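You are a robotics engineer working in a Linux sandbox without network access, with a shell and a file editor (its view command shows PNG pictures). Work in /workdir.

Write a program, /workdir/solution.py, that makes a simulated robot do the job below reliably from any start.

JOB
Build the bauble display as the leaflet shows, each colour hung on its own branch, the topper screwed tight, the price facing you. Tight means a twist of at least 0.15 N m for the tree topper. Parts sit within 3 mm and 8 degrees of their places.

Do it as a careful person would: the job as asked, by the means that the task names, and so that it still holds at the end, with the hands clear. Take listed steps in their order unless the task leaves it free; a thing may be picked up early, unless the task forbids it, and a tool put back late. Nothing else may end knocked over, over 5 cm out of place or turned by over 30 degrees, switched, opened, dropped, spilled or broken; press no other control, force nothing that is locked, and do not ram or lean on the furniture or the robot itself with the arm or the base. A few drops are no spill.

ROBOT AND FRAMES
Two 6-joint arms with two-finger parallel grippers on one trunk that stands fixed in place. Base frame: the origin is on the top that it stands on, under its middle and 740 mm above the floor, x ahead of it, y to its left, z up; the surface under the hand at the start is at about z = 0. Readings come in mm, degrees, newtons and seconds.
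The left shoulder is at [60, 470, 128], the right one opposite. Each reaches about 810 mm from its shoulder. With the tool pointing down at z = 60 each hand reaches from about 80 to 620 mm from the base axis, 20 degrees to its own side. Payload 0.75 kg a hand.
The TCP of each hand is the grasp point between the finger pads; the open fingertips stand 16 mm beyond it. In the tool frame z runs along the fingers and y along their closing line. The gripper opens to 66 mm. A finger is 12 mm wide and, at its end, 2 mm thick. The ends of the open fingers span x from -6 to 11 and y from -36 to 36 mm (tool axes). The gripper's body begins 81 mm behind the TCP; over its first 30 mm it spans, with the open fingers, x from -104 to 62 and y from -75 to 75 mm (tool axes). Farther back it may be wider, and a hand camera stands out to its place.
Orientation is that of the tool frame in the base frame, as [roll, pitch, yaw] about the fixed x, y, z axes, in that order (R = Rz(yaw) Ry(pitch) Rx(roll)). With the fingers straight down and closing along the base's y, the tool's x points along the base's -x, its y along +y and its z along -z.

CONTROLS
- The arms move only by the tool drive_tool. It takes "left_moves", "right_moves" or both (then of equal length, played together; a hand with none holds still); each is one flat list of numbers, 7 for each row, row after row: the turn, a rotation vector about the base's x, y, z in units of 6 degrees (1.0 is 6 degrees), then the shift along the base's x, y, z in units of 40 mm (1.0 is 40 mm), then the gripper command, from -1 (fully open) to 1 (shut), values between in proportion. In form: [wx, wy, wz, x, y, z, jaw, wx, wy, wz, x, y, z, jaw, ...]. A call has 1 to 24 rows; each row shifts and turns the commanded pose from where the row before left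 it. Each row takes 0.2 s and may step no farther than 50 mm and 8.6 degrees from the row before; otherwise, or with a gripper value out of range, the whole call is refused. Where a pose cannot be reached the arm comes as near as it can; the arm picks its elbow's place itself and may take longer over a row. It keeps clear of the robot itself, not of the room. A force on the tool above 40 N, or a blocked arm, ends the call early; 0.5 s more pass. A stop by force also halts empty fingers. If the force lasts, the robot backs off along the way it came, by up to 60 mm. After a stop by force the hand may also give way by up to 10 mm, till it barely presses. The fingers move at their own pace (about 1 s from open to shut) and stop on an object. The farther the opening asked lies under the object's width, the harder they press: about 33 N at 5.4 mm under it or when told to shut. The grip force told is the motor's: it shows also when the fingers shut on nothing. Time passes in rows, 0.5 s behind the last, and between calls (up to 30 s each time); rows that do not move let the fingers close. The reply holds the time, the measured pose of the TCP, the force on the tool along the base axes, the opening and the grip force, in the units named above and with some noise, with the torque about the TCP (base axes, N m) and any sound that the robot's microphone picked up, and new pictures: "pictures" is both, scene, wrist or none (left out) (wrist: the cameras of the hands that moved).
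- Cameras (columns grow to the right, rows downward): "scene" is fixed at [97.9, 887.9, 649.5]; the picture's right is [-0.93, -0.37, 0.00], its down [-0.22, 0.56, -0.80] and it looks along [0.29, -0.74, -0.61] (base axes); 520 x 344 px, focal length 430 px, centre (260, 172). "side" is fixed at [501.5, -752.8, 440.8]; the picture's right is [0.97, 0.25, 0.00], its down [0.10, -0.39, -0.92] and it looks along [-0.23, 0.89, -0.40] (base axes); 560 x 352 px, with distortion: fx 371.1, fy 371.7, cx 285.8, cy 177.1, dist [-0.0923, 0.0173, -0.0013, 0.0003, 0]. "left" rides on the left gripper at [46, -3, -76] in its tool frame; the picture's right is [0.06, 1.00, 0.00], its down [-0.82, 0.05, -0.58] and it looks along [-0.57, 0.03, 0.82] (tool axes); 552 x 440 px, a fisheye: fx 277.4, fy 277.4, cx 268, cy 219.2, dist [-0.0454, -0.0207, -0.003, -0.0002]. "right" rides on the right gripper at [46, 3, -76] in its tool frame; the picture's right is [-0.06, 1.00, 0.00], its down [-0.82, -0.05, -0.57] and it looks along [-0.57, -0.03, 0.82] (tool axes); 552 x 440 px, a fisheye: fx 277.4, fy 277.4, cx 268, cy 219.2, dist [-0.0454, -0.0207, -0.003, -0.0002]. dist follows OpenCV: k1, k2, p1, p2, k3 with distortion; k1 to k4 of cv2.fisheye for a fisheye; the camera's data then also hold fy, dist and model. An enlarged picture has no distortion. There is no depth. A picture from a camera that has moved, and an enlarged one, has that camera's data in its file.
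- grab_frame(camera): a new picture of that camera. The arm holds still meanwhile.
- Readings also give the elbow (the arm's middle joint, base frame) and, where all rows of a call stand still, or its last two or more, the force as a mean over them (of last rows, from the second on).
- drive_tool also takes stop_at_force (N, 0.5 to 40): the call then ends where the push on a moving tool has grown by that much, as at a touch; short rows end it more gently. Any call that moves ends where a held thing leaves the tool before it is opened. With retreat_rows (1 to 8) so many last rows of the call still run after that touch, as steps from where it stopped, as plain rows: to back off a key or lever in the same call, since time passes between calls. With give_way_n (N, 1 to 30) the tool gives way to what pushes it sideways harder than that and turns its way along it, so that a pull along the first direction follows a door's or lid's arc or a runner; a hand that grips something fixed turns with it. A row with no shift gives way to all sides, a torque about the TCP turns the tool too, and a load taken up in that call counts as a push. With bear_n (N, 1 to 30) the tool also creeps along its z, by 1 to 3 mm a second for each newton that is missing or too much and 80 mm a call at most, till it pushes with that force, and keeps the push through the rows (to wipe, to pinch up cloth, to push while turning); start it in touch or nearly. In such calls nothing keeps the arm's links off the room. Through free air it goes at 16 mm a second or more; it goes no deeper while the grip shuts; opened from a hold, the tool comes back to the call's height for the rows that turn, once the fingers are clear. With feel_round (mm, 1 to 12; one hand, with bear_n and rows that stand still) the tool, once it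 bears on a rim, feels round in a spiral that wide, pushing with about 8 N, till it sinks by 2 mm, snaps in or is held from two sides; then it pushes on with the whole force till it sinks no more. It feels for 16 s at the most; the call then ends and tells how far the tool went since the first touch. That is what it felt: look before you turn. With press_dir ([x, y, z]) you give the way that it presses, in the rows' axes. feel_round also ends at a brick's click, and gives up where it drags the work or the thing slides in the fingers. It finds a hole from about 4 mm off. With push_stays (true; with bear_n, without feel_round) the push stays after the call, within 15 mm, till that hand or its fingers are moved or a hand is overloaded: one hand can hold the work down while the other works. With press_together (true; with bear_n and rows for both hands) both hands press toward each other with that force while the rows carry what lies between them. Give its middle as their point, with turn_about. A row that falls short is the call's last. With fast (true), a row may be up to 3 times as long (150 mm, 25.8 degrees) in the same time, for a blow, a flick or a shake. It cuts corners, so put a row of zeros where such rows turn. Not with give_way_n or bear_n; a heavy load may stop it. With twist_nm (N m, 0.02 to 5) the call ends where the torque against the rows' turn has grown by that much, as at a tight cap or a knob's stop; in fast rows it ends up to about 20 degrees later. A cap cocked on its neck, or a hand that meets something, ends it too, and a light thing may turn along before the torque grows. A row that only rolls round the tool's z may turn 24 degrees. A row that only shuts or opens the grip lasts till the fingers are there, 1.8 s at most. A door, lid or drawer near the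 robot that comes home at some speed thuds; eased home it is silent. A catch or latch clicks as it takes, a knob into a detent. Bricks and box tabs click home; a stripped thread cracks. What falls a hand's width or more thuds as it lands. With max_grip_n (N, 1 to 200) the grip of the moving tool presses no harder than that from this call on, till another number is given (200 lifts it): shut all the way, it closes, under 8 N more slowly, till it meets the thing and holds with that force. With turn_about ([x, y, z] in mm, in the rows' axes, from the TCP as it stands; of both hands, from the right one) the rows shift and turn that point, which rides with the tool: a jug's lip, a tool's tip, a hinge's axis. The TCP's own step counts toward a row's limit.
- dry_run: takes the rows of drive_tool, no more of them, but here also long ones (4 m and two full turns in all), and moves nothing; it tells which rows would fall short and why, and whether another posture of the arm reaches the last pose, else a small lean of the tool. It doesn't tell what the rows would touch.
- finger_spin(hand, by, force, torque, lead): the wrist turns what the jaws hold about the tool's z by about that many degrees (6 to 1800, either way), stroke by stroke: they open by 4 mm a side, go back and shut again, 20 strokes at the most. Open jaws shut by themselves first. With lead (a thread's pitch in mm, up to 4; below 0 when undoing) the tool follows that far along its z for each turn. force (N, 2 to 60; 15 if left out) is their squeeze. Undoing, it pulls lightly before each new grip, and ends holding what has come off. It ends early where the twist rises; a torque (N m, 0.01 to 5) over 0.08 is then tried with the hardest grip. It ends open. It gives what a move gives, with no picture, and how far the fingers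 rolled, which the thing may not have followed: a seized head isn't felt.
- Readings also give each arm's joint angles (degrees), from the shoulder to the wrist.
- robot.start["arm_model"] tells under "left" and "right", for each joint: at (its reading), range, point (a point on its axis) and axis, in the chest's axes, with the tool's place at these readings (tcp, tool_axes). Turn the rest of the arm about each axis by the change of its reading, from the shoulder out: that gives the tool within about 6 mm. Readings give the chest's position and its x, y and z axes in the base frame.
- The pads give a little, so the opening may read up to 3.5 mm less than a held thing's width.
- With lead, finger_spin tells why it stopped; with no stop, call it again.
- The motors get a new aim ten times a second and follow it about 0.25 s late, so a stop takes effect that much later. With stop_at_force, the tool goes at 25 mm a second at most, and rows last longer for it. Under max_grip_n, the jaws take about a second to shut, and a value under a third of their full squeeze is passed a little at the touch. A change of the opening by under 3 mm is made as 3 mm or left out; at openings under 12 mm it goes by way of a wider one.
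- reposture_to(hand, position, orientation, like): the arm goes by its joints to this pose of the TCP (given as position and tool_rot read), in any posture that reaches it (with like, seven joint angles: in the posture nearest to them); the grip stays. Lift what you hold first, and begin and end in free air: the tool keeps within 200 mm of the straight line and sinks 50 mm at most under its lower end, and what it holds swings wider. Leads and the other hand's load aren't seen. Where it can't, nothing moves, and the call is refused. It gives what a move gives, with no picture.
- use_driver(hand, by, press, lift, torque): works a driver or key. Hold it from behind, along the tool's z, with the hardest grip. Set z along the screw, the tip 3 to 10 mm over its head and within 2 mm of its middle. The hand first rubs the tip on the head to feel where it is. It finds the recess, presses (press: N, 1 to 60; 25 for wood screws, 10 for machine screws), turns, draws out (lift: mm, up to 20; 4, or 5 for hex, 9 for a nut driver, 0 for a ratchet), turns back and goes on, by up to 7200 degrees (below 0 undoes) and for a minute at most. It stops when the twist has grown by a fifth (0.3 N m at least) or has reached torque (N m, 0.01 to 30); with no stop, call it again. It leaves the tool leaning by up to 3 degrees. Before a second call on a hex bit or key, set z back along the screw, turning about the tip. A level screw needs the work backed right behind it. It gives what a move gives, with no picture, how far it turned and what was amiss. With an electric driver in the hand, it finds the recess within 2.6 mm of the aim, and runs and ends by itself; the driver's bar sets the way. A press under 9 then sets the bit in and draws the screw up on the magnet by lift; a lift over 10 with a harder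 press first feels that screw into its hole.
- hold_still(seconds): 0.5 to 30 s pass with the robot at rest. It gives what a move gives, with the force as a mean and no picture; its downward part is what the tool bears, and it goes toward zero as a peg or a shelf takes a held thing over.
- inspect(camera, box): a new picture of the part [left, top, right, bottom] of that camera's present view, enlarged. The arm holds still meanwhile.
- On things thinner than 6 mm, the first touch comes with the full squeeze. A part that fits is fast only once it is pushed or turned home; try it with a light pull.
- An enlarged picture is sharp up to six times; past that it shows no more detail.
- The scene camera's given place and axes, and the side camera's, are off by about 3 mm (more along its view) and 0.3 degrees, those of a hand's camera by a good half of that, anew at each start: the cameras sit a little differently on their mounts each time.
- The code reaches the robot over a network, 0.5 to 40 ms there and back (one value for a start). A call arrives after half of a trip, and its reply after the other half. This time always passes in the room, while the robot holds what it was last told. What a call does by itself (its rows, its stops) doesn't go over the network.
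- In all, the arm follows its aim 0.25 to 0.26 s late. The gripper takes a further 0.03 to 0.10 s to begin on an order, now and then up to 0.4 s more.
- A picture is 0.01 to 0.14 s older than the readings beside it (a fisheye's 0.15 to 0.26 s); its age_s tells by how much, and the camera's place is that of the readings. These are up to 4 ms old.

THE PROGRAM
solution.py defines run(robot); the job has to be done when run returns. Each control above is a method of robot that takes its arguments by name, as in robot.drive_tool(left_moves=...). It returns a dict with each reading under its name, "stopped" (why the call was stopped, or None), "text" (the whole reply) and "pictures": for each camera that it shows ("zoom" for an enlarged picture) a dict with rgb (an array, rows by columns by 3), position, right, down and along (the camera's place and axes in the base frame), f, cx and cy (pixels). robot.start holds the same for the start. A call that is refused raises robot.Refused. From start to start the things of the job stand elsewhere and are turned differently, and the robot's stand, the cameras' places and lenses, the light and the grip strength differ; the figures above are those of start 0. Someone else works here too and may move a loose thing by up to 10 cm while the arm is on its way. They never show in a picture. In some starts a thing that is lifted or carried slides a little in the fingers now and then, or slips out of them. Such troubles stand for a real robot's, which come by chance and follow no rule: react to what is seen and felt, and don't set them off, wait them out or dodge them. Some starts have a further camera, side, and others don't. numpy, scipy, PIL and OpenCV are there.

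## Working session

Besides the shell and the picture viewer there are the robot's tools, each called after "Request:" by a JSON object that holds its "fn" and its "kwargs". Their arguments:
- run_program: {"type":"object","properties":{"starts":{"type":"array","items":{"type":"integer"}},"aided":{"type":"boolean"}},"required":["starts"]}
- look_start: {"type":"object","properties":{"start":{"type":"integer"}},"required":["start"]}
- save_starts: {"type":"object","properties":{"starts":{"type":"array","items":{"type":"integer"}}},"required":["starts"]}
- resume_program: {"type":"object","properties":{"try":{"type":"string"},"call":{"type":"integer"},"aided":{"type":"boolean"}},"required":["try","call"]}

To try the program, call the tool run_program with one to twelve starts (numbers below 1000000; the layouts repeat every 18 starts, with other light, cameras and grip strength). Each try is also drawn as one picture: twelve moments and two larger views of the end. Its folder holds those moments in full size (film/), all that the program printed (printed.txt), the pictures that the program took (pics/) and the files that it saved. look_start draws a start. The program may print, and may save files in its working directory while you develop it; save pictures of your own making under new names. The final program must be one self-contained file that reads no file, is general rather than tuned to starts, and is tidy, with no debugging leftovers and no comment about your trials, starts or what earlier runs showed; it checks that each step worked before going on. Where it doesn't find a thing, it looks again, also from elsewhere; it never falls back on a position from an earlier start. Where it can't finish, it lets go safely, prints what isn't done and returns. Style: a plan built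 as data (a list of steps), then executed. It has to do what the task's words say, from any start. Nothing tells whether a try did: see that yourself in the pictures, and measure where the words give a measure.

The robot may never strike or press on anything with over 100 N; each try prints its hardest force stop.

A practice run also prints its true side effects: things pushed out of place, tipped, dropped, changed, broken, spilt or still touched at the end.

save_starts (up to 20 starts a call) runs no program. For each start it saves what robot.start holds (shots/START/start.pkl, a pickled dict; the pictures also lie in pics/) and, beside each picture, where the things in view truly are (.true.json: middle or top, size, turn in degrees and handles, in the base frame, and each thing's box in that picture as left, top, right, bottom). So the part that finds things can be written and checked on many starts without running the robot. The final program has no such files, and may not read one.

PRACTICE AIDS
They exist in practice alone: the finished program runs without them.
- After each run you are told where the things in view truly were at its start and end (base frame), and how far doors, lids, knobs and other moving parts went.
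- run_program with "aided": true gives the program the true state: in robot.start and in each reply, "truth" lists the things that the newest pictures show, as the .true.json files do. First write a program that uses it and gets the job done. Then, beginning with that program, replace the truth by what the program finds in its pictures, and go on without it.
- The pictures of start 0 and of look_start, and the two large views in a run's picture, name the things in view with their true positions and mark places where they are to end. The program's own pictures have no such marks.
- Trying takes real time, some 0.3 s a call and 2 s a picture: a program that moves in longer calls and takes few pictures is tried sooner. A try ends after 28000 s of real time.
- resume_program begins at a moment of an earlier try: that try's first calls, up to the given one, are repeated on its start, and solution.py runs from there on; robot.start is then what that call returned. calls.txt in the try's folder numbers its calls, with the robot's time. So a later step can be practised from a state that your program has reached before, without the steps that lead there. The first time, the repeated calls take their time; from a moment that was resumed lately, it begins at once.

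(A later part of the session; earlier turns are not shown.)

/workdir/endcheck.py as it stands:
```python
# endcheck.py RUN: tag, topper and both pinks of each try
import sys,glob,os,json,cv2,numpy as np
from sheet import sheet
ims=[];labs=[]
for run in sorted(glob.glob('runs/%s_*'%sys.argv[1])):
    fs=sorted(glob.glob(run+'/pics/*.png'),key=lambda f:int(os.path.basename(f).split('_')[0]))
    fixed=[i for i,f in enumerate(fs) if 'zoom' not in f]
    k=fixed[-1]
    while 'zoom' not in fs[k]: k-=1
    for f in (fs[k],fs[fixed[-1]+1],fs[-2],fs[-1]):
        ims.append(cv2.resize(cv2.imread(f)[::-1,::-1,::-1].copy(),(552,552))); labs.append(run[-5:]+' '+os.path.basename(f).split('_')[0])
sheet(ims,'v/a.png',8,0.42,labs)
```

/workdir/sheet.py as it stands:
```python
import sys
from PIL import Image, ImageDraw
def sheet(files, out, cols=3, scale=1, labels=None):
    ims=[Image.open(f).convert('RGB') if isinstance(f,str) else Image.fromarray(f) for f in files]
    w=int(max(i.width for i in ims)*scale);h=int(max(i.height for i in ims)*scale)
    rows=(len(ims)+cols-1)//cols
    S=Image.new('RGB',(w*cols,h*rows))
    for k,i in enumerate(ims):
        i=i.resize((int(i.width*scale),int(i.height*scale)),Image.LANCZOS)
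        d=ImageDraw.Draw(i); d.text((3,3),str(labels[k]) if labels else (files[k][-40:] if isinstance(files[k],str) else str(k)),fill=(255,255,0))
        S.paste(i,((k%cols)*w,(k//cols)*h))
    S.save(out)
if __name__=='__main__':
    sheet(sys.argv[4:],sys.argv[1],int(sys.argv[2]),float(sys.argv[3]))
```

Request:
{"fn": "run_program", "kwargs": {"starts": [13002,13114,13212,13325,13419,13530,13641,13751,13855,13958,14074,14168]}}

```text
start 13002: the program ran to its end; ended at 1843 s after 1270 calls; force stops 0; side effects: none; picture: runs/064_start13002/film.png
truly, at the start (base frame, mm): marble base middle [402.0, 157.0, 141.0], turned -81.0 degrees; long sleeve middle [486.0, 24.0, 38.0], turned -92.0 degrees; longest branch middle [389.0, -252.0, 7.0], turned 4.0 degrees; hooked bauble middle [246.0, 486.0, 47.0], turned -95.0 degrees; hooked bauble middle [300.0, 421.0, 47.0], turned -95.0 degrees; hooked bauble middle [295.0, 361.0, 47.0], turned -95.0 degrees; hooked bauble middle [425.0, 469.0, 47.0], turned -95.0 degrees; short sleeve middle [189.0, 267.0, 18.0], turned -98.0 degrees; long branch middle [282.0, -151.0, 7.0], turned -3.0 degrees; hooked bauble middle [235.0, 367.0, 47.0], turned -95.0 degrees; hooked bauble middle [366.0, 475.0, 47.0], turned -95.0 degrees; short sleeve middle [262.0, 287.0, 18.0], turned -95.0 degrees; short branch middle [365.0, -105.0, 7.0], turned 0.0 degrees; hooked bauble middle [306.0, 480.0, 47.0], turned -95.0 degrees; hooked bauble middle [354.0, 355.0, 47.0], turned -95.0 degrees; short sleeve middle [214.0, 170.0, 18.0], turned -93.0 degrees
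truly, at the end (base frame, mm): marble base middle [402.0, 157.0, 141.0], turned -81.0 degrees; long sleeve middle [401.0, 158.0, 68.0], turned -95.0 degrees; longest branch middle [401.0, 157.0, 112.0], turned 99.0 degrees; hooked bauble middle [391.0, 221.0, 78.0], turned 7.0 degrees; hooked bauble middle [411.0, 93.0, 78.0], turned 13.0 degrees; hooked bauble middle [382.0, 278.0, 78.0], turned 9.0 degrees; hooked bauble middle [421.0, 37.0, 78.0], turned 9.0 degrees; short sleeve middle [401.0, 157.0, 137.0], turned 124.0 degrees; long branch middle [401.0, 157.0, 162.0], turned -170.0 degrees; hooked bauble middle [498.0, 173.0, 128.0], turned -80.0 degrees; hooked bauble middle [306.0, 141.0, 128.0], turned -80.0 degrees; short sleeve middle [401.0, 158.0, 187.0], turned 174.0 degrees; short branch middle [401.0, 157.0, 212.0], turned 98.0 degrees; hooked bauble middle [391.0, 230.0, 178.0], turned 8.0 degrees; hooked bauble middle [412.0, 84.0, 178.0], turned 8.0 degrees; short sleeve middle [401.0, 157.0, 237.0], turned -149.0 degrees

start 13114: the program ran to its end; ended at 1762 s after 1257 calls; force stops 0; side effects: none; picture: runs/064_start13114/film.png
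truly, at the start (base frame, mm): marble base middle [368.0, 155.0, 141.0], turned -84.0 degrees; long sleeve middle [461.0, 52.0, 38.0], turned -96.0 degrees; longest branch middle [341.0, -246.0, 7.0], turned -16.0 degrees; hooked bauble middle [268.0, 483.0, 47.0], turned -89.0 degrees; hooked bauble middle [330.0, 425.0, 47.0], turned -89.0 degrees; hooked bauble middle [331.0, 365.0, 47.0], turned -89.0 degrees; hooked bauble middle [448.0, 487.0, 47.0], turned -89.0 degrees; short sleeve middle [253.0, 151.0, 18.0], turned -88.0 degrees; long branch middle [351.0, -162.0, 7.0], turned -3.0 degrees; hooked bauble middle [271.0, 363.0, 47.0], turned -89.0 degrees; hooked bauble middle [388.0, 486.0, 47.0], turned -89.0 degrees; short sleeve middle [224.0, 246.0, 18.0], turned -87.0 degrees; short branch middle [382.0, -107.0, 7.0], turned -6.0 degrees; hooked bauble middle [328.0, 485.0, 47.0], turned -89.0 degrees; hooked bauble middle [391.0, 366.0, 47.0], turned -89.0 degrees; short sleeve middle [419.0, 286.0, 18.0], turned -66.0 degrees
truly, at the end (base frame, mm): marble base middle [369.0, 155.0, 141.0], turned -85.0 degrees; long sleeve middle [369.0, 156.0, 68.0], turned -97.0 degrees; longest branch middle [369.0, 156.0, 112.0], turned 95.0 degrees; hooked bauble middle [374.0, 90.0, 78.0], turned 7.0 degrees; hooked bauble middle [363.0, 221.0, 78.0], turned 5.0 degrees; hooked bauble middle [379.0, 34.0, 78.0], turned 5.0 degrees; hooked bauble middle [358.0, 277.0, 78.0], turned 5.0 degrees; short sleeve middle [369.0, 155.0, 187.0], turned -80.0 degrees; long branch middle [369.0, 156.0, 162.0], turned -176.0 degrees; hooked bauble middle [467.0, 163.0, 128.0], turned -85.0 degrees; hooked bauble middle [271.0, 148.0, 128.0], turned -86.0 degrees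; short sleeve middle [369.0, 156.0, 137.0], turned -180.0 degrees; short branch middle [369.0, 156.0, 212.0], turned -87.0 degrees; hooked bauble middle [365.0, 229.0, 178.0], turned 3.0 degrees; hooked bauble middle [373.0, 81.0, 178.0], turned 3.0 degrees; short sleeve middle [369.0, 155.0, 237.0], turned 21.0 degrees

start 13212: the program ran to its end; ended at 1802 s after 1258 calls; force stops 0; side effects: none; picture: runs/064_start13212/film.png
truly, at the start (base frame, mm): marble base middle [373.0, 154.0, 141.0], turned -82.0 degrees; long sleeve middle [444.0, -2.0, 38.0], turned -101.0 degrees; longest branch middle [346.0, -242.0, 7.0], turned 13.0 degrees; hooked bauble middle [256.0, 486.0, 47.0], turned -98.0 degrees; hooked bauble middle [307.0, 418.0, 47.0], turned -98.0 degrees; hooked bauble middle [299.0, 359.0, 47.0], turned -98.0 degrees; hooked bauble middle [434.0, 462.0, 47.0], turned -98.0 degrees; short sleeve middle [158.0, 228.0, 18.0], turned -79.0 degrees; long branch middle [376.0, -155.0, 7.0], turned -4.0 degrees; hooked bauble middle [240.0, 367.0, 47.0], turned -98.0 degrees; hooked bauble middle [375.0, 470.0, 47.0], turned -98.0 degrees; short sleeve middle [355.0, 278.0, 18.0], turned -93.0 degrees; short branch middle [357.0, -102.0, 7.0], turned -1.0 degrees; hooked bauble middle [315.0, 478.0, 47.0], turned -98.0 degrees; hooked bauble middle [359.0, 351.0, 47.0], turned -98.0 degrees; short sleeve middle [401.0, 270.0, 18.0], turned -54.0 degrees
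truly, at the end (base frame, mm): marble base middle [374.0, 155.0, 141.0], turned -83.0 degrees; long sleeve middle [374.0, 155.0, 68.0], turned 174.0 degrees; longest branch middle [374.0, 155.0, 112.0], turned 97.0 degrees; hooked bauble middle [367.0, 219.0, 78.0], turned 7.0 degrees; hooked bauble middle [381.0, 90.0, 78.0], turned 6.0 degrees; hooked bauble middle [360.0, 276.0, 78.0], turned 7.0 degrees; hooked bauble middle [388.0, 34.0, 78.0], turned 6.0 degrees; short sleeve middle [374.0, 155.0, 137.0], turned 84.0 degrees; long branch middle [374.0, 155.0, 162.0], turned -173.0 degrees; hooked bauble middle [472.0, 167.0, 128.0], turned -83.0 degrees; hooked bauble middle [278.0, 143.0, 128.0], turned -83.0 degrees; short sleeve middle [374.0, 155.0, 187.0], turned -161.0 degrees; short branch middle [374.0, 155.0, 212.0], turned -85.0 degrees; hooked bauble middle [381.0, 80.0, 178.0], turned 6.0 degrees; hooked bauble middle [368.0, 228.0, 178.0], turned 6.0 degrees; short sleeve middle [374.0, 155.0, 237.0], turned 33.0 degrees

start 13325: the program ran to its end; ended at 1847 s after 1287 calls; force stops 0; side effects: none; picture: runs/064_start13325/film.png
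truly, at the start (base frame, mm): marble base middle [382.0, 138.0, 141.0], turned -85.0 degrees; long sleeve middle [379.0, 25.0, 38.0], turned -63.0 degrees; longest branch middle [291.0, -253.0, 7.0], turned 12.0 degrees; hooked bauble middle [254.0, 455.0, 47.0], turned -89.0 degrees; hooked bauble middle [316.0, 397.0, 47.0], turned -89.0 degrees; hooked bauble middle [317.0, 337.0, 47.0], turned -89.0 degrees; hooked bauble middle [434.0, 460.0, 47.0], turned -89.0 degrees; short sleeve middle [165.0, 170.0, 18.0], turned -74.0 degrees; long branch middle [297.0, -165.0, 7.0], turned -7.0 degrees; hooked bauble middle [257.0, 335.0, 47.0], turned -89.0 degrees; hooked bauble middle [374.0, 458.0, 47.0], turned -89.0 degrees; short sleeve middle [257.0, 269.0, 18.0], turned -110.0 degrees; short branch middle [389.0, -106.0, 7.0], turned 0.0 degrees; hooked bauble middle [314.0, 457.0, 47.0], turned -89.0 degrees; hooked bauble middle [377.0, 338.0, 47.0], turned -89.0 degrees; short sleeve middle [342.0, 247.0, 18.0], turned -82.0 degrees
truly, at the end (base frame, mm): marble base middle [381.0, 137.0, 141.0], turned -87.0 degrees; long sleeve middle [381.0, 137.0, 68.0], turned -75.0 degrees; longest branch middle [381.0, 137.0, 112.0], turned -87.0 degrees; hooked bauble middle [385.0, 72.0, 78.0], turned 6.0 degrees; hooked bauble middle [377.0, 201.0, 78.0], turned 0.0 degrees; hooked bauble middle [388.0, 15.0, 78.0], turned 3.0 degrees; hooked bauble middle [375.0, 258.0, 78.0], turned 3.0 degrees; short sleeve middle [381.0, 137.0, 187.0], turned -116.0 degrees; long branch middle [381.0, 137.0, 162.0], turned -177.0 degrees; hooked bauble middle [479.0, 142.0, 128.0], turned -87.0 degrees; hooked bauble middle [283.0, 133.0, 128.0], turned -87.0 degrees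; short sleeve middle [381.0, 138.0, 137.0], turned 98.0 degrees; short branch middle [381.0, 137.0, 212.0], turned 91.0 degrees; hooked bauble middle [380.0, 212.0, 178.0], turned 1.0 degrees; hooked bauble middle [383.0, 64.0, 178.0], turned 1.0 degrees; short sleeve middle [381.0, 137.0, 237.0], turned -141.0 degrees

start 13419: the program ran to its end; ended at 1771 s after 1252 calls; force stops 0; side effects: none; picture: runs/064_start13419/film.png
truly, at the start (base frame, mm): marble base middle [356.0, 136.0, 141.0], turned -94.0 degrees; long sleeve middle [446.0, -6.0, 38.0], turned -89.0 degrees; longest branch middle [407.0, -261.0, 7.0], turned 5.0 degrees; hooked bauble middle [278.0, 467.0, 47.0], turned -94.0 degrees; hooked bauble middle [333.0, 403.0, 47.0], turned -94.0 degrees; hooked bauble middle [328.0, 343.0, 47.0], turned -94.0 degrees; hooked bauble middle [457.0, 453.0, 47.0], turned -94.0 degrees; short sleeve middle [194.0, 213.0, 18.0], turned -110.0 degrees; long branch middle [315.0, -177.0, 7.0], turned -10.0 degrees; hooked bauble middle [269.0, 348.0, 47.0], turned -94.0 degrees; hooked bauble middle [398.0, 458.0, 47.0], turned -94.0 degrees; short sleeve middle [192.0, 168.0, 18.0], turned -110.0 degrees; short branch middle [360.0, -91.0, 7.0], turned 1.0 degrees; hooked bauble middle [338.0, 463.0, 47.0], turned -94.0 degrees; hooked bauble middle [388.0, 338.0, 47.0], turned -94.0 degrees; short sleeve middle [287.0, 267.0, 18.0], turned -86.0 degrees
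truly, at the end (base frame, mm): marble base middle [357.0, 136.0, 141.0], turned -96.0 degrees; long sleeve middle [357.0, 136.0, 68.0], turned 161.0 degrees; longest branch middle [357.0, 136.0, 112.0], turned 83.0 degrees; hooked bauble middle [365.0, 202.0, 78.0], turned -11.0 degrees; hooked bauble middle [350.0, 71.0, 78.0], turned -7.0 degrees; hooked bauble middle [371.0, 257.0, 78.0], turned -6.0 degrees; hooked bauble middle [343.0, 15.0, 78.0], turned -7.0 degrees; short sleeve middle [357.0, 136.0, 137.0], turned -64.0 degrees; long branch middle [357.0, 136.0, 162.0], turned 174.0 degrees; hooked bauble middle [455.0, 126.0, 128.0], turned -95.0 degrees; hooked bauble middle [259.0, 147.0, 128.0], turned -96.0 degrees; short sleeve middle [357.0, 136.0, 237.0], turned 167.0 degrees; short branch middle [357.0, 136.0, 212.0], turned -98.0 degrees; hooked bauble middle [347.0, 63.0, 178.0], turned -8.0 degrees; hooked bauble middle [368.0, 210.0, 178.0], turned -8.0 degrees; short sleeve middle [357.0, 136.0, 187.0], turned -174.0 degrees

start 13530: the program ran to its end; ended at 1768 s after 1258 calls; force stops 0; side effects: none; picture: runs/064_start13530/film.png
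truly, at the start (base frame, mm): marble base middle [406.0, 134.0, 141.0], turned -90.0 degrees; long sleeve middle [496.0, -17.0, 38.0], turned -103.0 degrees; longest branch middle [479.0, -240.0, 7.0], turned -6.0 degrees; hooked bauble middle [276.0, 478.0, 47.0], turned -97.0 degrees; hooked bauble middle [328.0, 411.0, 47.0], turned -97.0 degrees; hooked bauble middle [321.0, 351.0, 47.0], turned -97.0 degrees; hooked bauble middle [454.0, 455.0, 47.0], turned -97.0 degrees; short sleeve middle [236.0, 263.0, 18.0], turned -82.0 degrees; long branch middle [426.0, -165.0, 7.0], turned 10.0 degrees; hooked bauble middle [261.0, 359.0, 47.0], turned -97.0 degrees; hooked bauble middle [395.0, 463.0, 47.0], turned -97.0 degrees; short sleeve middle [277.0, 218.0, 18.0], turned -85.0 degrees; short branch middle [403.0, -95.0, 7.0], turned 2.0 degrees; hooked bauble middle [335.0, 470.0, 47.0], turned -97.0 degrees; hooked bauble middle [380.0, 344.0, 47.0], turned -97.0 degrees; short sleeve middle [387.0, 268.0, 18.0], turned -101.0 degrees
truly, at the end (base frame, mm): marble base middle [406.0, 134.0, 141.0], turned -90.0 degrees; long sleeve middle [406.0, 133.0, 68.0], turned -166.0 degrees; longest branch middle [406.0, 133.0, 112.0], turned 90.0 degrees; hooked bauble middle [406.0, 69.0, 78.0], turned 1.0 degrees; hooked bauble middle [406.0, 199.0, 78.0], turned -4.0 degrees; hooked bauble middle [406.0, 11.0, 78.0], turned 0.0 degrees; hooked bauble middle [407.0, 255.0, 78.0], turned 0.0 degrees; short sleeve middle [406.0, 134.0, 137.0], turned -157.0 degrees; long branch middle [407.0, 134.0, 162.0], turned -180.0 degrees; hooked bauble middle [308.0, 133.0, 128.0], turned -90.0 degrees; hooked bauble middle [504.0, 133.0, 128.0], turned -90.0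 degrees; short sleeve middle [406.0, 134.0, 187.0], turned -137.0 degrees; short branch middle [406.0, 134.0, 212.0], turned 89.0 degrees; hooked bauble middle [408.0, 208.0, 178.0], turned -1.0 degrees; hooked bauble middle [405.0, 59.0, 178.0], turned -1.0 degrees; short sleeve middle [406.0, 133.0, 237.0], turned -158.0 degrees

start 13641: the program ran to its end; ended at 2128 s after 1551 calls; force stops 0; side effects: none; picture: runs/064_start13641/film.png
truly, at the start (base frame, mm): marble base middle [388.0, 99.0, 141.0], turned -90.0 degrees; long sleeve middle [467.0, -32.0, 38.0], turned -83.0 degrees; longest branch middle [249.0, -224.0, 7.0], turned -1.0 degrees; hooked bauble middle [232.0, 459.0, 47.0], turned -86.0 degrees; hooked bauble middle [296.0, 404.0, 47.0], turned -86.0 degrees; hooked bauble middle [301.0, 344.0, 47.0], turned -86.0 degrees; hooked bauble middle [412.0, 473.0, 47.0], turned -86.0 degrees; short sleeve middle [216.0, 167.0, 18.0], turned -93.0 degrees; long branch middle [384.0, -171.0, 7.0], turned 4.0 degrees; hooked bauble middle [241.0, 340.0, 47.0], turned -86.0 degrees; hooked bauble middle [352.0, 468.0, 47.0], turned -86.0 degrees; short sleeve middle [284.0, 228.0, 18.0], turned -53.0 degrees; short branch middle [297.0, -114.0, 7.0], turned -4.0 degrees; hooked bauble middle [292.0, 464.0, 47.0], turned -86.0 degrees; hooked bauble middle [361.0, 349.0, 47.0], turned -86.0 degrees; short sleeve middle [420.0, 210.0, 18.0], turned -60.0 degrees
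truly, at the end (base frame, mm): marble base middle [390.0, 99.0, 141.0], turned -91.0 degrees; long sleeve middle [390.0, 99.0, 68.0], turned -168.0 degrees; longest branch middle [390.0, 100.0, 112.0], turned 89.0 degrees; hooked bauble middle [391.0, 164.0, 78.0], turned -5.0 degrees; hooked bauble middle [388.0, 35.0, 78.0], turned -1.0 degrees; hooked bauble middle [393.0, 222.0, 78.0], turned -1.0 degrees; hooked bauble middle [387.0, -22.0, 78.0], turned -1.0 degrees; short sleeve middle [389.0, 100.0, 187.0], turned -163.0 degrees; long branch middle [390.0, 100.0, 162.0], turned 178.0 degrees; hooked bauble middle [292.0, 102.0, 128.0], turned -91.0 degrees; hooked bauble middle [487.0, 97.0, 128.0], turned -91.0 degrees; short sleeve middle [389.0, 99.0, 137.0], turned -78.0 degrees; short branch middle [390.0, 99.0, 212.0], turned 87.0 degrees; hooked bauble middle [386.0, 24.0, 178.0], turned -3.0 degrees; hooked bauble middle [394.0, 174.0, 178.0], turned -3.0 degrees; short sleeve middle [390.0, 99.0, 237.0], turned 26.0 degrees
set the topper on the stud: the topper does not go onto the stud
set the topper on the stud: the topper does not go onto the stud

start 13751: the program ran to its end; ended at 1766 s after 1264 calls; force stops 0; side effects: none; picture: runs/064_start13751/film.png
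truly, at the start (base frame, mm): marble base middle [386.0, 141.0, 141.0], turned -93.0 degrees; long sleeve middle [489.0, 15.0, 38.0], turned -98.0 degrees; longest branch middle [384.0, -253.0, 7.0], turned -8.0 degrees; hooked bauble middle [229.0, 456.0, 47.0], turned -81.0 degrees; hooked bauble middle [298.0, 406.0, 47.0], turned -81.0 degrees; hooked bauble middle [307.0, 347.0, 47.0], turned -81.0 degrees; hooked bauble middle [407.0, 484.0, 47.0], turned -81.0 degrees; short sleeve middle [187.0, 199.0, 18.0], turned -76.0 degrees; long branch middle [297.0, -154.0, 7.0], turned -5.0 degrees; hooked bauble middle [248.0, 337.0, 47.0], turned -81.0 degrees; hooked bauble middle [347.0, 475.0, 47.0], turned -81.0 degrees; short sleeve middle [268.0, 192.0, 18.0], turned -124.0 degrees; short branch middle [354.0, -105.0, 7.0], turned 0.0 degrees; hooked bauble middle [288.0, 465.0, 47.0], turned -81.0 degrees; hooked bauble middle [367.0, 356.0, 47.0], turned -81.0 degrees; short sleeve middle [254.0, 268.0, 18.0], turned -68.0 degrees
truly, at the end (base frame, mm): marble base middle [385.0, 141.0, 141.0], turned -99.0 degrees; long sleeve middle [385.0, 141.0, 68.0], turned -112.0 degrees; longest branch middle [385.0, 141.0, 112.0], turned -99.0 degrees; hooked bauble middle [395.0, 204.0, 78.0], turned -10.0 degrees; hooked bauble middle [376.0, 77.0, 78.0], turned -9.0 degrees; hooked bauble middle [403.0, 261.0, 78.0], turned -9.0 degrees; hooked bauble middle [367.0, 20.0, 78.0], turned -9.0 degrees; short sleeve middle [385.0, 141.0, 187.0], turned -146.0 degrees; long branch middle [386.0, 141.0, 162.0], turned 171.0 degrees; hooked bauble middle [482.0, 125.0, 128.0], turned -99.0 degrees; hooked bauble middle [289.0, 157.0, 128.0], turned -99.0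 degrees; short sleeve middle [385.0, 141.0, 237.0], turned 173.0 degrees; short branch middle [385.0, 141.0, 212.0], turned -101.0 degrees; hooked bauble middle [371.0, 68.0, 178.0], turned -11.0 degrees; hooked bauble middle [400.0, 213.0, 178.0], turned -11.0 degrees; short sleeve middle [385.0, 140.0, 137.0], turned -87.0 degrees

start 13855: the program ran to its end; ended at 1768 s after 1251 calls; force stops 0; side effects: none; picture: runs/064_start13855/film.png
truly, at the start (base frame, mm): marble base middle [406.0, 141.0, 141.0], turned -72.0 degrees; long sleeve middle [428.0, 24.0, 38.0], turned -89.0 degrees; longest branch middle [305.0, -213.0, 7.0], turned 5.0 degrees; hooked bauble middle [309.0, 472.0, 47.0], turned -93.0 degrees; hooked bauble middle [365.0, 409.0, 47.0], turned -93.0 degrees; hooked bauble middle [362.0, 349.0, 47.0], turned -93.0 degrees; hooked bauble middle [489.0, 461.0, 47.0], turned -93.0 degrees; short sleeve middle [176.0, 220.0, 18.0], turned -85.0 degrees; long branch middle [381.0, -150.0, 7.0], turned 3.0 degrees; hooked bauble middle [302.0, 353.0, 47.0], turned -93.0 degrees; hooked bauble middle [429.0, 465.0, 47.0], turned -93.0 degrees; short sleeve middle [286.0, 179.0, 18.0], turned -94.0 degrees; short branch middle [343.0, -99.0, 7.0], turned -1.0 degrees; hooked bauble middle [369.0, 469.0, 47.0], turned -93.0 degrees; hooked bauble middle [422.0, 345.0, 47.0], turned -93.0 degrees; short sleeve middle [344.0, 280.0, 18.0], turned -126.0 degrees
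truly, at the end (base frame, mm): marble base middle [417.0, 143.0, 141.0], turned -87.0 degrees; long sleeve middle [417.0, 143.0, 68.0], turned -163.0 degrees; longest branch middle [417.0, 143.0, 112.0], turned 90.0 degrees; hooked bauble middle [418.0, 208.0, 78.0], turned -1.0 degrees; hooked bauble middle [417.0, 78.0, 78.0], turned 2.0 degrees; hooked bauble middle [418.0, 265.0, 78.0], turned 0.0 degrees; hooked bauble middle [417.0, 21.0, 78.0], turned 0.0 degrees; short sleeve middle [417.0, 143.0, 137.0], turned 14.0 degrees; long branch middle [417.0, 143.0, 162.0], turned -177.0 degrees; hooked bauble middle [321.0, 138.0, 128.0], turned -86.0 degrees; hooked bauble middle [516.0, 147.0, 128.0], turned -86.0 degrees; short sleeve middle [417.0, 143.0, 237.0], turned -137.0 degrees; short branch middle [417.0, 143.0, 212.0], turned -89.0 degrees; hooked bauble middle [418.0, 69.0, 178.0], turned 1.0 degrees; hooked bauble middle [416.0, 217.0, 178.0], turned 1.0 degrees; short sleeve middle [418.0, 143.0, 187.0], turned -165.0 degrees

start 13958: the program ran to its end; ended at 1872 s after 1290 calls; force stops 0; side effects: none; picture: runs/064_start13958/film.png
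truly, at the start (base frame, mm): marble base middle [395.0, 146.0, 141.0], turned -78.0 degrees; long sleeve middle [407.0, 14.0, 38.0], turned -68.0 degrees; longest branch middle [397.0, -251.0, 7.0], turned 1.0 degrees; hooked bauble middle [215.0, 469.0, 47.0], turned -93.0 degrees; hooked bauble middle [272.0, 406.0, 47.0], turned -93.0 degrees; hooked bauble middle [269.0, 346.0, 47.0], turned -93.0 degrees; hooked bauble middle [395.0, 460.0, 47.0], turned -93.0 degrees; short sleeve middle [200.0, 204.0, 18.0], turned -116.0 degrees; long branch middle [426.0, -186.0, 7.0], turned 12.0 degrees; hooked bauble middle [209.0, 349.0, 47.0], turned -93.0 degrees; hooked bauble middle [335.0, 463.0, 47.0], turned -93.0 degrees; short sleeve middle [222.0, 252.0, 18.0], turned -74.0 degrees; short branch middle [381.0, -108.0, 7.0], turned 1.0 degrees; hooked bauble middle [275.0, 466.0, 47.0], turned -93.0 degrees; hooked bauble middle [329.0, 343.0, 47.0], turned -93.0 degrees; short sleeve middle [359.0, 263.0, 18.0], turned -60.0 degrees
truly, at the end (base frame, mm): marble base middle [395.0, 146.0, 141.0], turned -78.0 degrees; long sleeve middle [394.0, 146.0, 68.0], turned -34.0 degrees; longest branch middle [394.0, 146.0, 112.0], turned 102.0 degrees; hooked bauble middle [381.0, 209.0, 78.0], turned 8.0 degrees; hooked bauble middle [407.0, 82.0, 78.0], turned 16.0 degrees; hooked bauble middle [370.0, 265.0, 78.0], turned 12.0 degrees; hooked bauble middle [419.0, 27.0, 78.0], turned 12.0 degrees; short sleeve middle [395.0, 146.0, 187.0], turned -45.0 degrees; long branch middle [395.0, 146.0, 162.0], turned -169.0 degrees; hooked bauble middle [298.0, 127.0, 128.0], turned -78.0 degrees; hooked bauble middle [491.0, 166.0, 128.0], turned -78.0 degrees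; short sleeve middle [395.0, 146.0, 137.0], turned -144.0 degrees; short branch middle [395.0, 146.0, 212.0], turned 100.0 degrees; hooked bauble middle [382.0, 219.0, 178.0], turned 10.0 degrees; hooked bauble middle [408.0, 73.0, 178.0], turned 11.0 degrees; short sleeve middle [394.0, 146.0, 237.0], turned -127.0 degrees
hang a pink bauble on the shortest branch, 50 mm from the post: the pink bauble has slipped out of the left hand
hang a pink bauble on the shortest branch, 50 mm from the post: there is no room to take the pink bauble
hang a pink bauble on the shortest branch, 50 mm from the post: there is no room to take the pink bauble
hang a pink bauble on the shortest branch, 50 mm from the post: there is no room to take the pink bauble
hang a pink bauble on the shortest branch, 50 mm from the post: there is no room to take the pink bauble
hang a pink bauble on the shortest branch, 50 mm from the post: there is no room to take the pink bauble
Stopped: it has gone wrong too often
Not done: hang a pink bauble on the shortest branch, 50 mm from the post
Not done: check a red bauble on the longest branch, 65 mm from the post
Not done: check a red bauble on the longest branch, 65 mm from the post
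Not done: check a red bauble on the longest branch, 122 mm from the post
Not done: check a red bauble on the longest branch, 122 mm from the post
Not done: check a gold bauble on the long branch, 98 mm from the post
Not done: check a gold bauble on the long branch, 98 mm from the post
Not done: check a blue bauble on the short branch, 74 mm from the post
Not done: check a blue bauble on the short branch, 74 mm from the post
Not done: check a pink bauble on the shortest branch, 50 mm from the post
Not done: check a pink bauble on the shortest branch, 50 mm from the post

start 14074: the program ran to its end; ended at 1848 s after 1320 calls; force stops 0; side effects: none; picture: runs/064_start14074/film.png
truly, at the start (base frame, mm): marble base middle [375.0, 151.0, 141.0], turned -128.0 degrees; long sleeve middle [446.0, -4.0, 38.0], turned -103.0 degrees; longest branch middle [383.0, -237.0, 7.0], turned -7.0 degrees; hooked bauble middle [228.0, 487.0, 47.0], turned -97.0 degrees; hooked bauble middle [280.0, 420.0, 47.0], turned -97.0 degrees; hooked bauble middle [272.0, 360.0, 47.0], turned -97.0 degrees; hooked bauble middle [406.0, 464.0, 47.0], turned -97.0 degrees; short sleeve middle [224.0, 257.0, 18.0], turned -110.0 degrees; long branch middle [372.0, -169.0, 7.0], turned -5.0 degrees; hooked bauble middle [213.0, 368.0, 47.0], turned -97.0 degrees; hooked bauble middle [347.0, 472.0, 47.0], turned -97.0 degrees; short sleeve middle [360.0, 277.0, 18.0], turned -94.0 degrees; short branch middle [345.0, -109.0, 7.0], turned 1.0 degrees; hooked bauble middle [287.0, 479.0, 47.0], turned -97.0 degrees; hooked bauble middle [332.0, 353.0, 47.0], turned -97.0 degrees; short sleeve middle [216.0, 139.0, 18.0], turned -65.0 degrees
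truly, at the end (base frame, mm): marble base middle [366.0, 144.0, 141.0], turned -109.0 degrees; long sleeve middle [365.0, 144.0, 68.0], turned 158.0 degrees; longest branch middle [366.0, 144.0, 112.0], turned 74.0 degrees; hooked bauble middle [349.0, 82.0, 78.0], turned -12.0 degrees; hooked bauble middle [383.0, 207.0, 78.0], turned -19.0 degrees; hooked bauble middle [333.0, 27.0, 78.0], turned -16.0 degrees; hooked bauble middle [399.0, 262.0, 78.0], turned -16.0 degrees; short sleeve middle [366.0, 144.0, 137.0], turned 176.0 degrees; long branch middle [366.0, 144.0, 162.0], turned 161.0 degrees; hooked bauble middle [458.0, 112.0, 128.0], turned -109.0 degrees; hooked bauble middle [273.0, 176.0, 128.0], turned -109.0 degrees; short sleeve middle [366.0, 144.0, 187.0], turned -164.0 degrees; short branch middle [366.0, 144.0, 212.0], turned 70.0 degrees; hooked bauble middle [392.0, 214.0, 178.0], turned -20.0 degrees; hooked bauble middle [340.0, 74.0, 178.0], turned -20.0 degrees; short sleeve middle [366.0, 144.0, 237.0], turned -109.0 degrees

start 14168: the program ran to its end; ended at 1877 s after 1295 calls; force stops 0; side effects: none; picture: runs/064_start14168/film.png
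truly, at the start (base frame, mm): marble base middle [393.0, 161.0, 141.0], turned -107.0 degrees; long sleeve middle [467.0, -25.0, 38.0], turned -104.0 degrees; longest branch middle [420.0, -227.0, 7.0], turned 10.0 degrees; hooked bauble middle [292.0, 482.0, 47.0], turned -88.0 degrees; hooked bauble middle [354.0, 424.0, 47.0], turned -88.0 degrees; hooked bauble middle [357.0, 364.0, 47.0], turned -88.0 degrees; hooked bauble middle [472.0, 489.0, 47.0], turned -88.0 degrees; short sleeve middle [185.0, 187.0, 18.0], turned -74.0 degrees; long branch middle [341.0, -160.0, 7.0], turned 0.0 degrees; hooked bauble middle [297.0, 362.0, 47.0], turned -88.0 degrees; hooked bauble middle [412.0, 486.0, 47.0], turned -88.0 degrees; short sleeve middle [261.0, 171.0, 18.0], turned -120.0 degrees; short branch middle [440.0, -108.0, 7.0], turned -2.0 degrees; hooked bauble middle [352.0, 484.0, 47.0], turned -88.0 degrees; hooked bauble middle [416.0, 367.0, 47.0], turned -88.0 degrees; short sleeve middle [267.0, 274.0, 18.0], turned -111.0 degrees
truly, at the end (base frame, mm): marble base middle [381.0, 155.0, 141.0], turned -111.0 degrees; long sleeve middle [381.0, 155.0, 68.0], turned 172.0 degrees; longest branch middle [381.0, 155.0, 112.0], turned 73.0 degrees; hooked bauble middle [400.0, 218.0, 78.0], turned -21.0 degrees; hooked bauble middle [362.0, 94.0, 78.0], turned -13.0 degrees; hooked bauble middle [417.0, 272.0, 78.0], turned -17.0 degrees; hooked bauble middle [345.0, 39.0, 78.0], turned -17.0 degrees; short sleeve middle [380.0, 155.0, 187.0], turned -152.0 degrees; long branch middle [381.0, 156.0, 162.0], turned 155.0 degrees; hooked bauble middle [292.0, 196.0, 128.0], turned -115.0 degrees; hooked bauble middle [470.0, 114.0, 128.0], turned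 -115.0 degrees; short sleeve middle [381.0, 156.0, 237.0], turned 133.0 degrees; short branch middle [381.0, 155.0, 212.0], turned 67.0 degrees; hooked bauble middle [352.0, 88.0, 178.0], turned -23.0 degrees; hooked bauble middle [409.0, 223.0, 178.0], turned -27.0 degrees; short sleeve middle [381.0, 156.0, 137.0], turned -156.0 degrees
```

```bash
cd /workdir && cmp final_f.py solution.py && echo same && export OMP_NUM_THREADS=1 OPENBLAS_NUM_THREADS=1 && python endcheck.py 064; ls; wc solution.py
```

```text
same
cal_006_start0.pkl
cal_006_start13.pkl
cal_006_start5.pkl
cand.py
dev.py
drop.py
dry.out
dry.py
dryd
e1.py
e10.py
e11.py
e2.py
e3.py
e4.py
e5.py
e6.py
e7.py
e8.py
e9.py
ed.py
endcheck.py
exp_common.py
expo.py
final_a.py
final_b.py
final_c.py
final_d.py
final_e.py
final_f.py
full.py
g.py
joint.pkl
kin.py
lay.py
layouts.pkl
leaf.py
lib0.py
lint.py
mk.sh
mock.py
mos.py
nosq.py
notes.txt
nt.sh
off.py
ov.py
ov2.py
p.py
pics
pl.py
prep.py
ps.py
pt.py
res.py
runs
sheet.py
shots
shove.py
solution.py
src
src_ctx10a
src_ctx10b
src_ctx10c
src_ctx11_tag
src_ctx11a
src_ctx11b
src_ctx11c
src_ctx12a
src_ctx12d
src_ctx13e
src_ctx13f
src_ctx7a
src_ctx8a
src_ctx9a
src_ctx9b
start0
t1.py
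t10.py
t100.py
t101.py
t102.py
t103.py
t104.py
t105.py
t11.py
t12.py
t13.py
t14.py
t15.py
t16.py
t17.py
t18.py
t19.py
t2.py
t20.py
t21.py
t22.py
t23.py
t24.py
t25.py
t26.py
t27.py
t28.py
t3.py
t30.py
t31.py
t32.py
t33.py
t34.py
t35.py
t36.py
t4.py
t40.py
t41.py
t42.py
t43.py
t44.py
t45.py
t46.py
t47.py
t48.py
t49.py
t5.py
t50.py
t51.py
t52.py
t53.py
t54.py
t55.py
t56.py
t57.py
t58.py
t59.py
t6.py
t60.py
t61.py
t62.py
t63.py
t64.py
t65.py
t66.py
t67.py
t68.py
t69.py
t7.py
t70.py
t71.py
t72.py
t73.py
t74.py
t75.py
t76.py
t77.py
t8.py
t80.py
t81.py
t82.py
t83.py
t84.py
t9.py
t90.py
t91.py
t92.py
t93.py
t94.py
t95.py
t96.py
t97.py
t98.py
t99.py
tidy.py
trail036.pkl
upto.py
v
views.pkl
zs.py
  2370  15068 116355 solution.py
```

View /workdir/v/a.png

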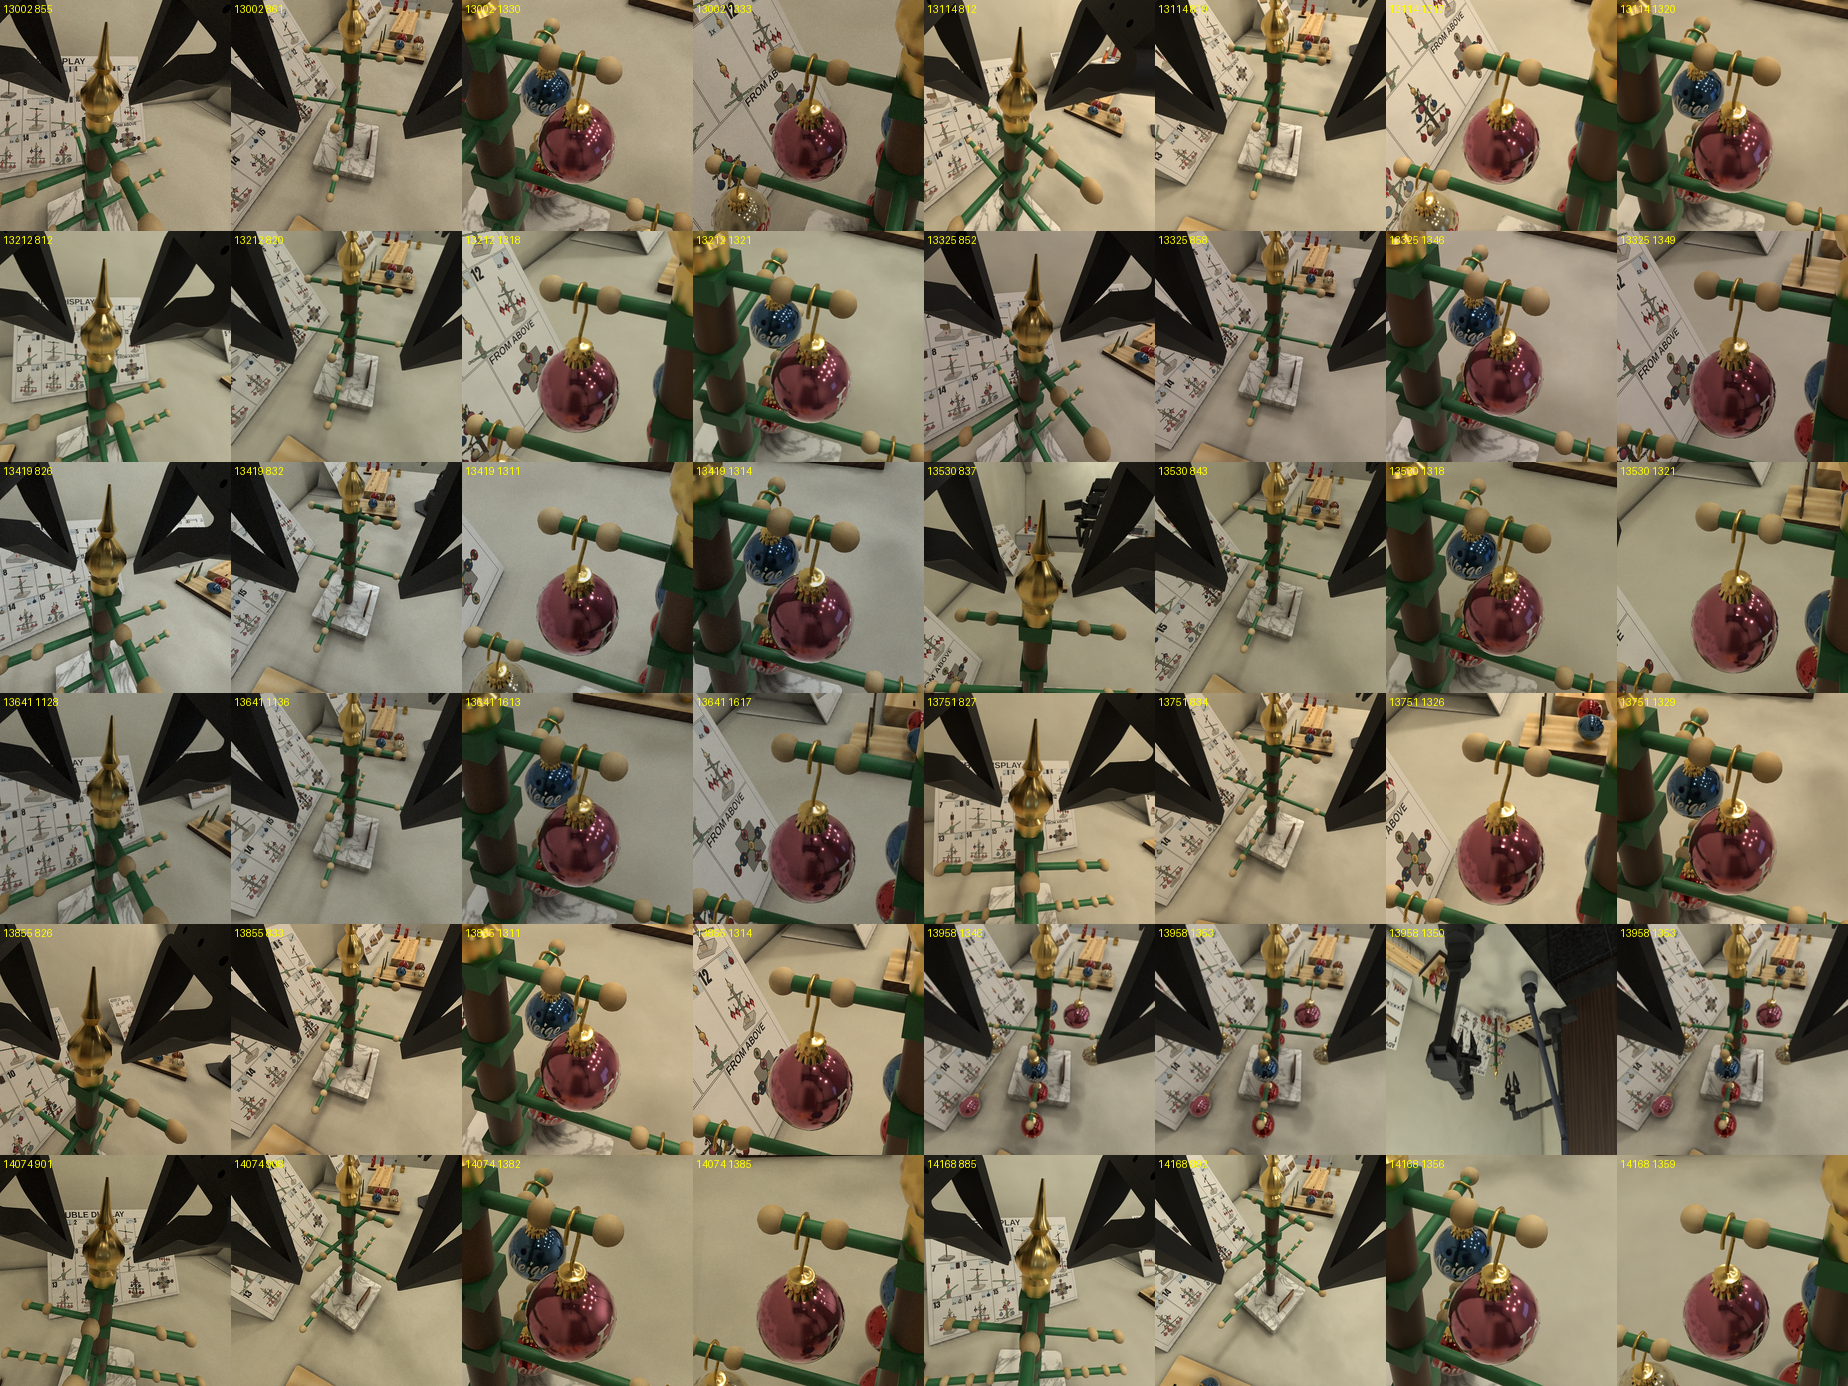

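```bash
cd /workdir && ls runs | tail -14; ls runs/064_start13958 | head; cat runs/064_start13958/printed.txt; tail -30 runs/064_start13958/calls.txt; cat runs/064_start13641/printed.txt
```

```text
062_start12205
063_start6124
064_start13002
064_start13114
064_start13212
064_start13325
064_start13419
064_start13530
064_start13641
064_start13751
064_start13855
064_start13958
064_start14074
064_start14168
calls.txt
film
film.png
pics
printed.txt
solution.py
hang a pink bauble on the shortest branch, 50 mm from the post: the pink bauble has slipped out of the left hand
hang a pink bauble on the shortest branch, 50 mm from the post: there is no room to take the pink bauble
hang a pink bauble on the shortest branch, 50 mm from the post: there is no room to take the pink bauble
hang a pink bauble on the shortest branch, 50 mm from the post: there is no room to take the pink bauble
hang a pink bauble on the shortest branch, 50 mm from the post: there is no room to take the pink bauble
hang a pink bauble on the shortest branch, 50 mm from the post: there is no room to take the pink bauble
Stopped: it has gone wrong too often
Not done: hang a pink bauble on the shortest branch, 50 mm from the post
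Not done: check a red bauble on the longest branch, 65 mm from the post
Not done: check a red bauble on the longest branch, 65 mm from the post
Not done: check a red bauble on the longest branch, 122 mm from the post
Not done: check a red bauble on the longest branch, 122 mm from the post
Not done: check a gold bauble on the long branch, 98 mm from the post
Not done: check a gold bauble on the long branch, 98 mm from the post
Not done: check a blue bauble on the short branch, 74 mm from the post
Not done: check a blue bauble on the short branch, 74 mm from the post
Not done: check a pink bauble on the shortest branch, 50 mm from the post
Not done: check a pink bauble on the shortest branch, 50 mm from the post
1261 1825.8 s drive_tool
1262 1825.8 s grab_frame
1263 1828.7 s drive_tool
1264 1829.8 s drive_tool
1265 1831.1 s hold_still
1266 1831.1 s inspect
1267 1837.9 s drive_tool
1268 1838.6 s drive_tool
1269 1838.7 s grab_frame
1270 1838.8 s grab_frame
1271 1840.1 s drive_tool
1272 1841.4 s hold_still
1273 1841.4 s inspect
1274 1848.2 s drive_tool
1275 1848.9 s drive_tool
1276 1848.9 s grab_frame
1277 1849.1 s grab_frame
1278 1850.4 s drive_tool
1279 1851.6 s hold_still
1280 1851.6 s inspect
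1281 1858.3 s drive_tool
1282 1859.0 s drive_tool
1283 1859.0 s grab_frame
1284 1859.2 s grab_frame
1285 1860.5 s drive_tool
1286 1861.7 s hold_still
1287 1861.7 s inspect
1288 1868.3 s drive_tool
1289 1869.0 s drive_tool
1290 1871.6 s drive_tool
set the topper on the stud: the topper does not go onto the stud
set the topper on the stud: the topper does not go onto the stud
```

```bash
cd /workdir && ls runs/064_start13958/pics | grep png | tail -90 | tr '\n' ' '; cat ps.py; C=6 S=300 python ps.py 064_start13958 -84 36
```

```text
295_zoom.png 303_zoom.png 309_zoom.png 312_zoom.png 328_zoom.png 332_zoom.png 337_zoom.png 346_zoom.png 350_zoom.png 362_zoom.png 367_zoom.png 379_zoom.png 386_zoom.png 389_zoom.png 402_zoom.png 410_zoom.png 415_zoom.png 423_zoom.png 430_zoom.png 434_zoom.png 449_zoom.png 454_zoom.png 459_zoom.png 467_zoom.png 470_zoom.png 482_zoom.png 487_zoom.png 495_zoom.png 501_zoom.png 505_zoom.png 515_zoom.png 520_zoom.png 525_zoom.png 534_zoom.png 541_zoom.png 544_zoom.png 556_zoom.png 562_zoom.png 567_zoom.png 575_zoom.png 582_zoom.png 585_zoom.png 594_zoom.png 601_zoom.png 606_zoom.png 614_zoom.png 620_zoom.png 623_zoom.png 631_zoom.png 636_zoom.png 659_zoom.png 672_zoom.png 686_zoom.png 699_zoom.png 713_zoom.png 726_zoom.png 740_zoom.png 753_zoom.png 767_zoom.png 780_zoom.png 794_zoom.png 807_zoom.png 821_zoom.png 834_zoom.png 847_zoom.png 861_zoom.png 870_zoom.png 872_scene.png 876_zoom.png 879_zoom.png 884_zoom.png 892_zoom.png 899_zoom.png 903_zoom.png 909_zoom.png 912_zoom.png 916_zoom.png 924_zoom.png 929_zoom.png 937_zoom.png 946_zoom.png 950_zoom.png 956_zoom.png 959_zoom.png 962_zoom.png 966_zoom.png 976_zoom.png 981_zoom.png 989_zoom.png 996_zoom.png # ps.py RUN first count [step]: sheet of the try's own pictures
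import sys,glob,os,cv2,numpy as np
from sheet import sheet
run,first,count=sys.argv[1],int(sys.argv[2]),int(sys.argv[3]); step=int(sys.argv[4]) if len(sys.argv)>4 else 1
fs=sorted(glob.glob(f'runs/{run}/pics/*.png'),key=lambda f:int(os.path.basename(f).split('_')[0]))
fs=[f for f in fs if int(os.path.basename(f).split('_')[0])>=first][::step][:count] if first>=0 else fs[first:][::step][:count]
ims=[cv2.resize(np.clip(cv2.imread(f)[:,:,::-1]*1.25,0,255).astype(np.uint8),(552,552)) for f in fs]
sheet(ims,'v/a.png',int(os.environ.get('C',4)),float(os.environ.get('S',0.5)),[os.path.basename(f)[:-4] for f in fs])bash:  9782 Killed                     C=6 S=300 python ps.py 064_start13958 -84 36
```

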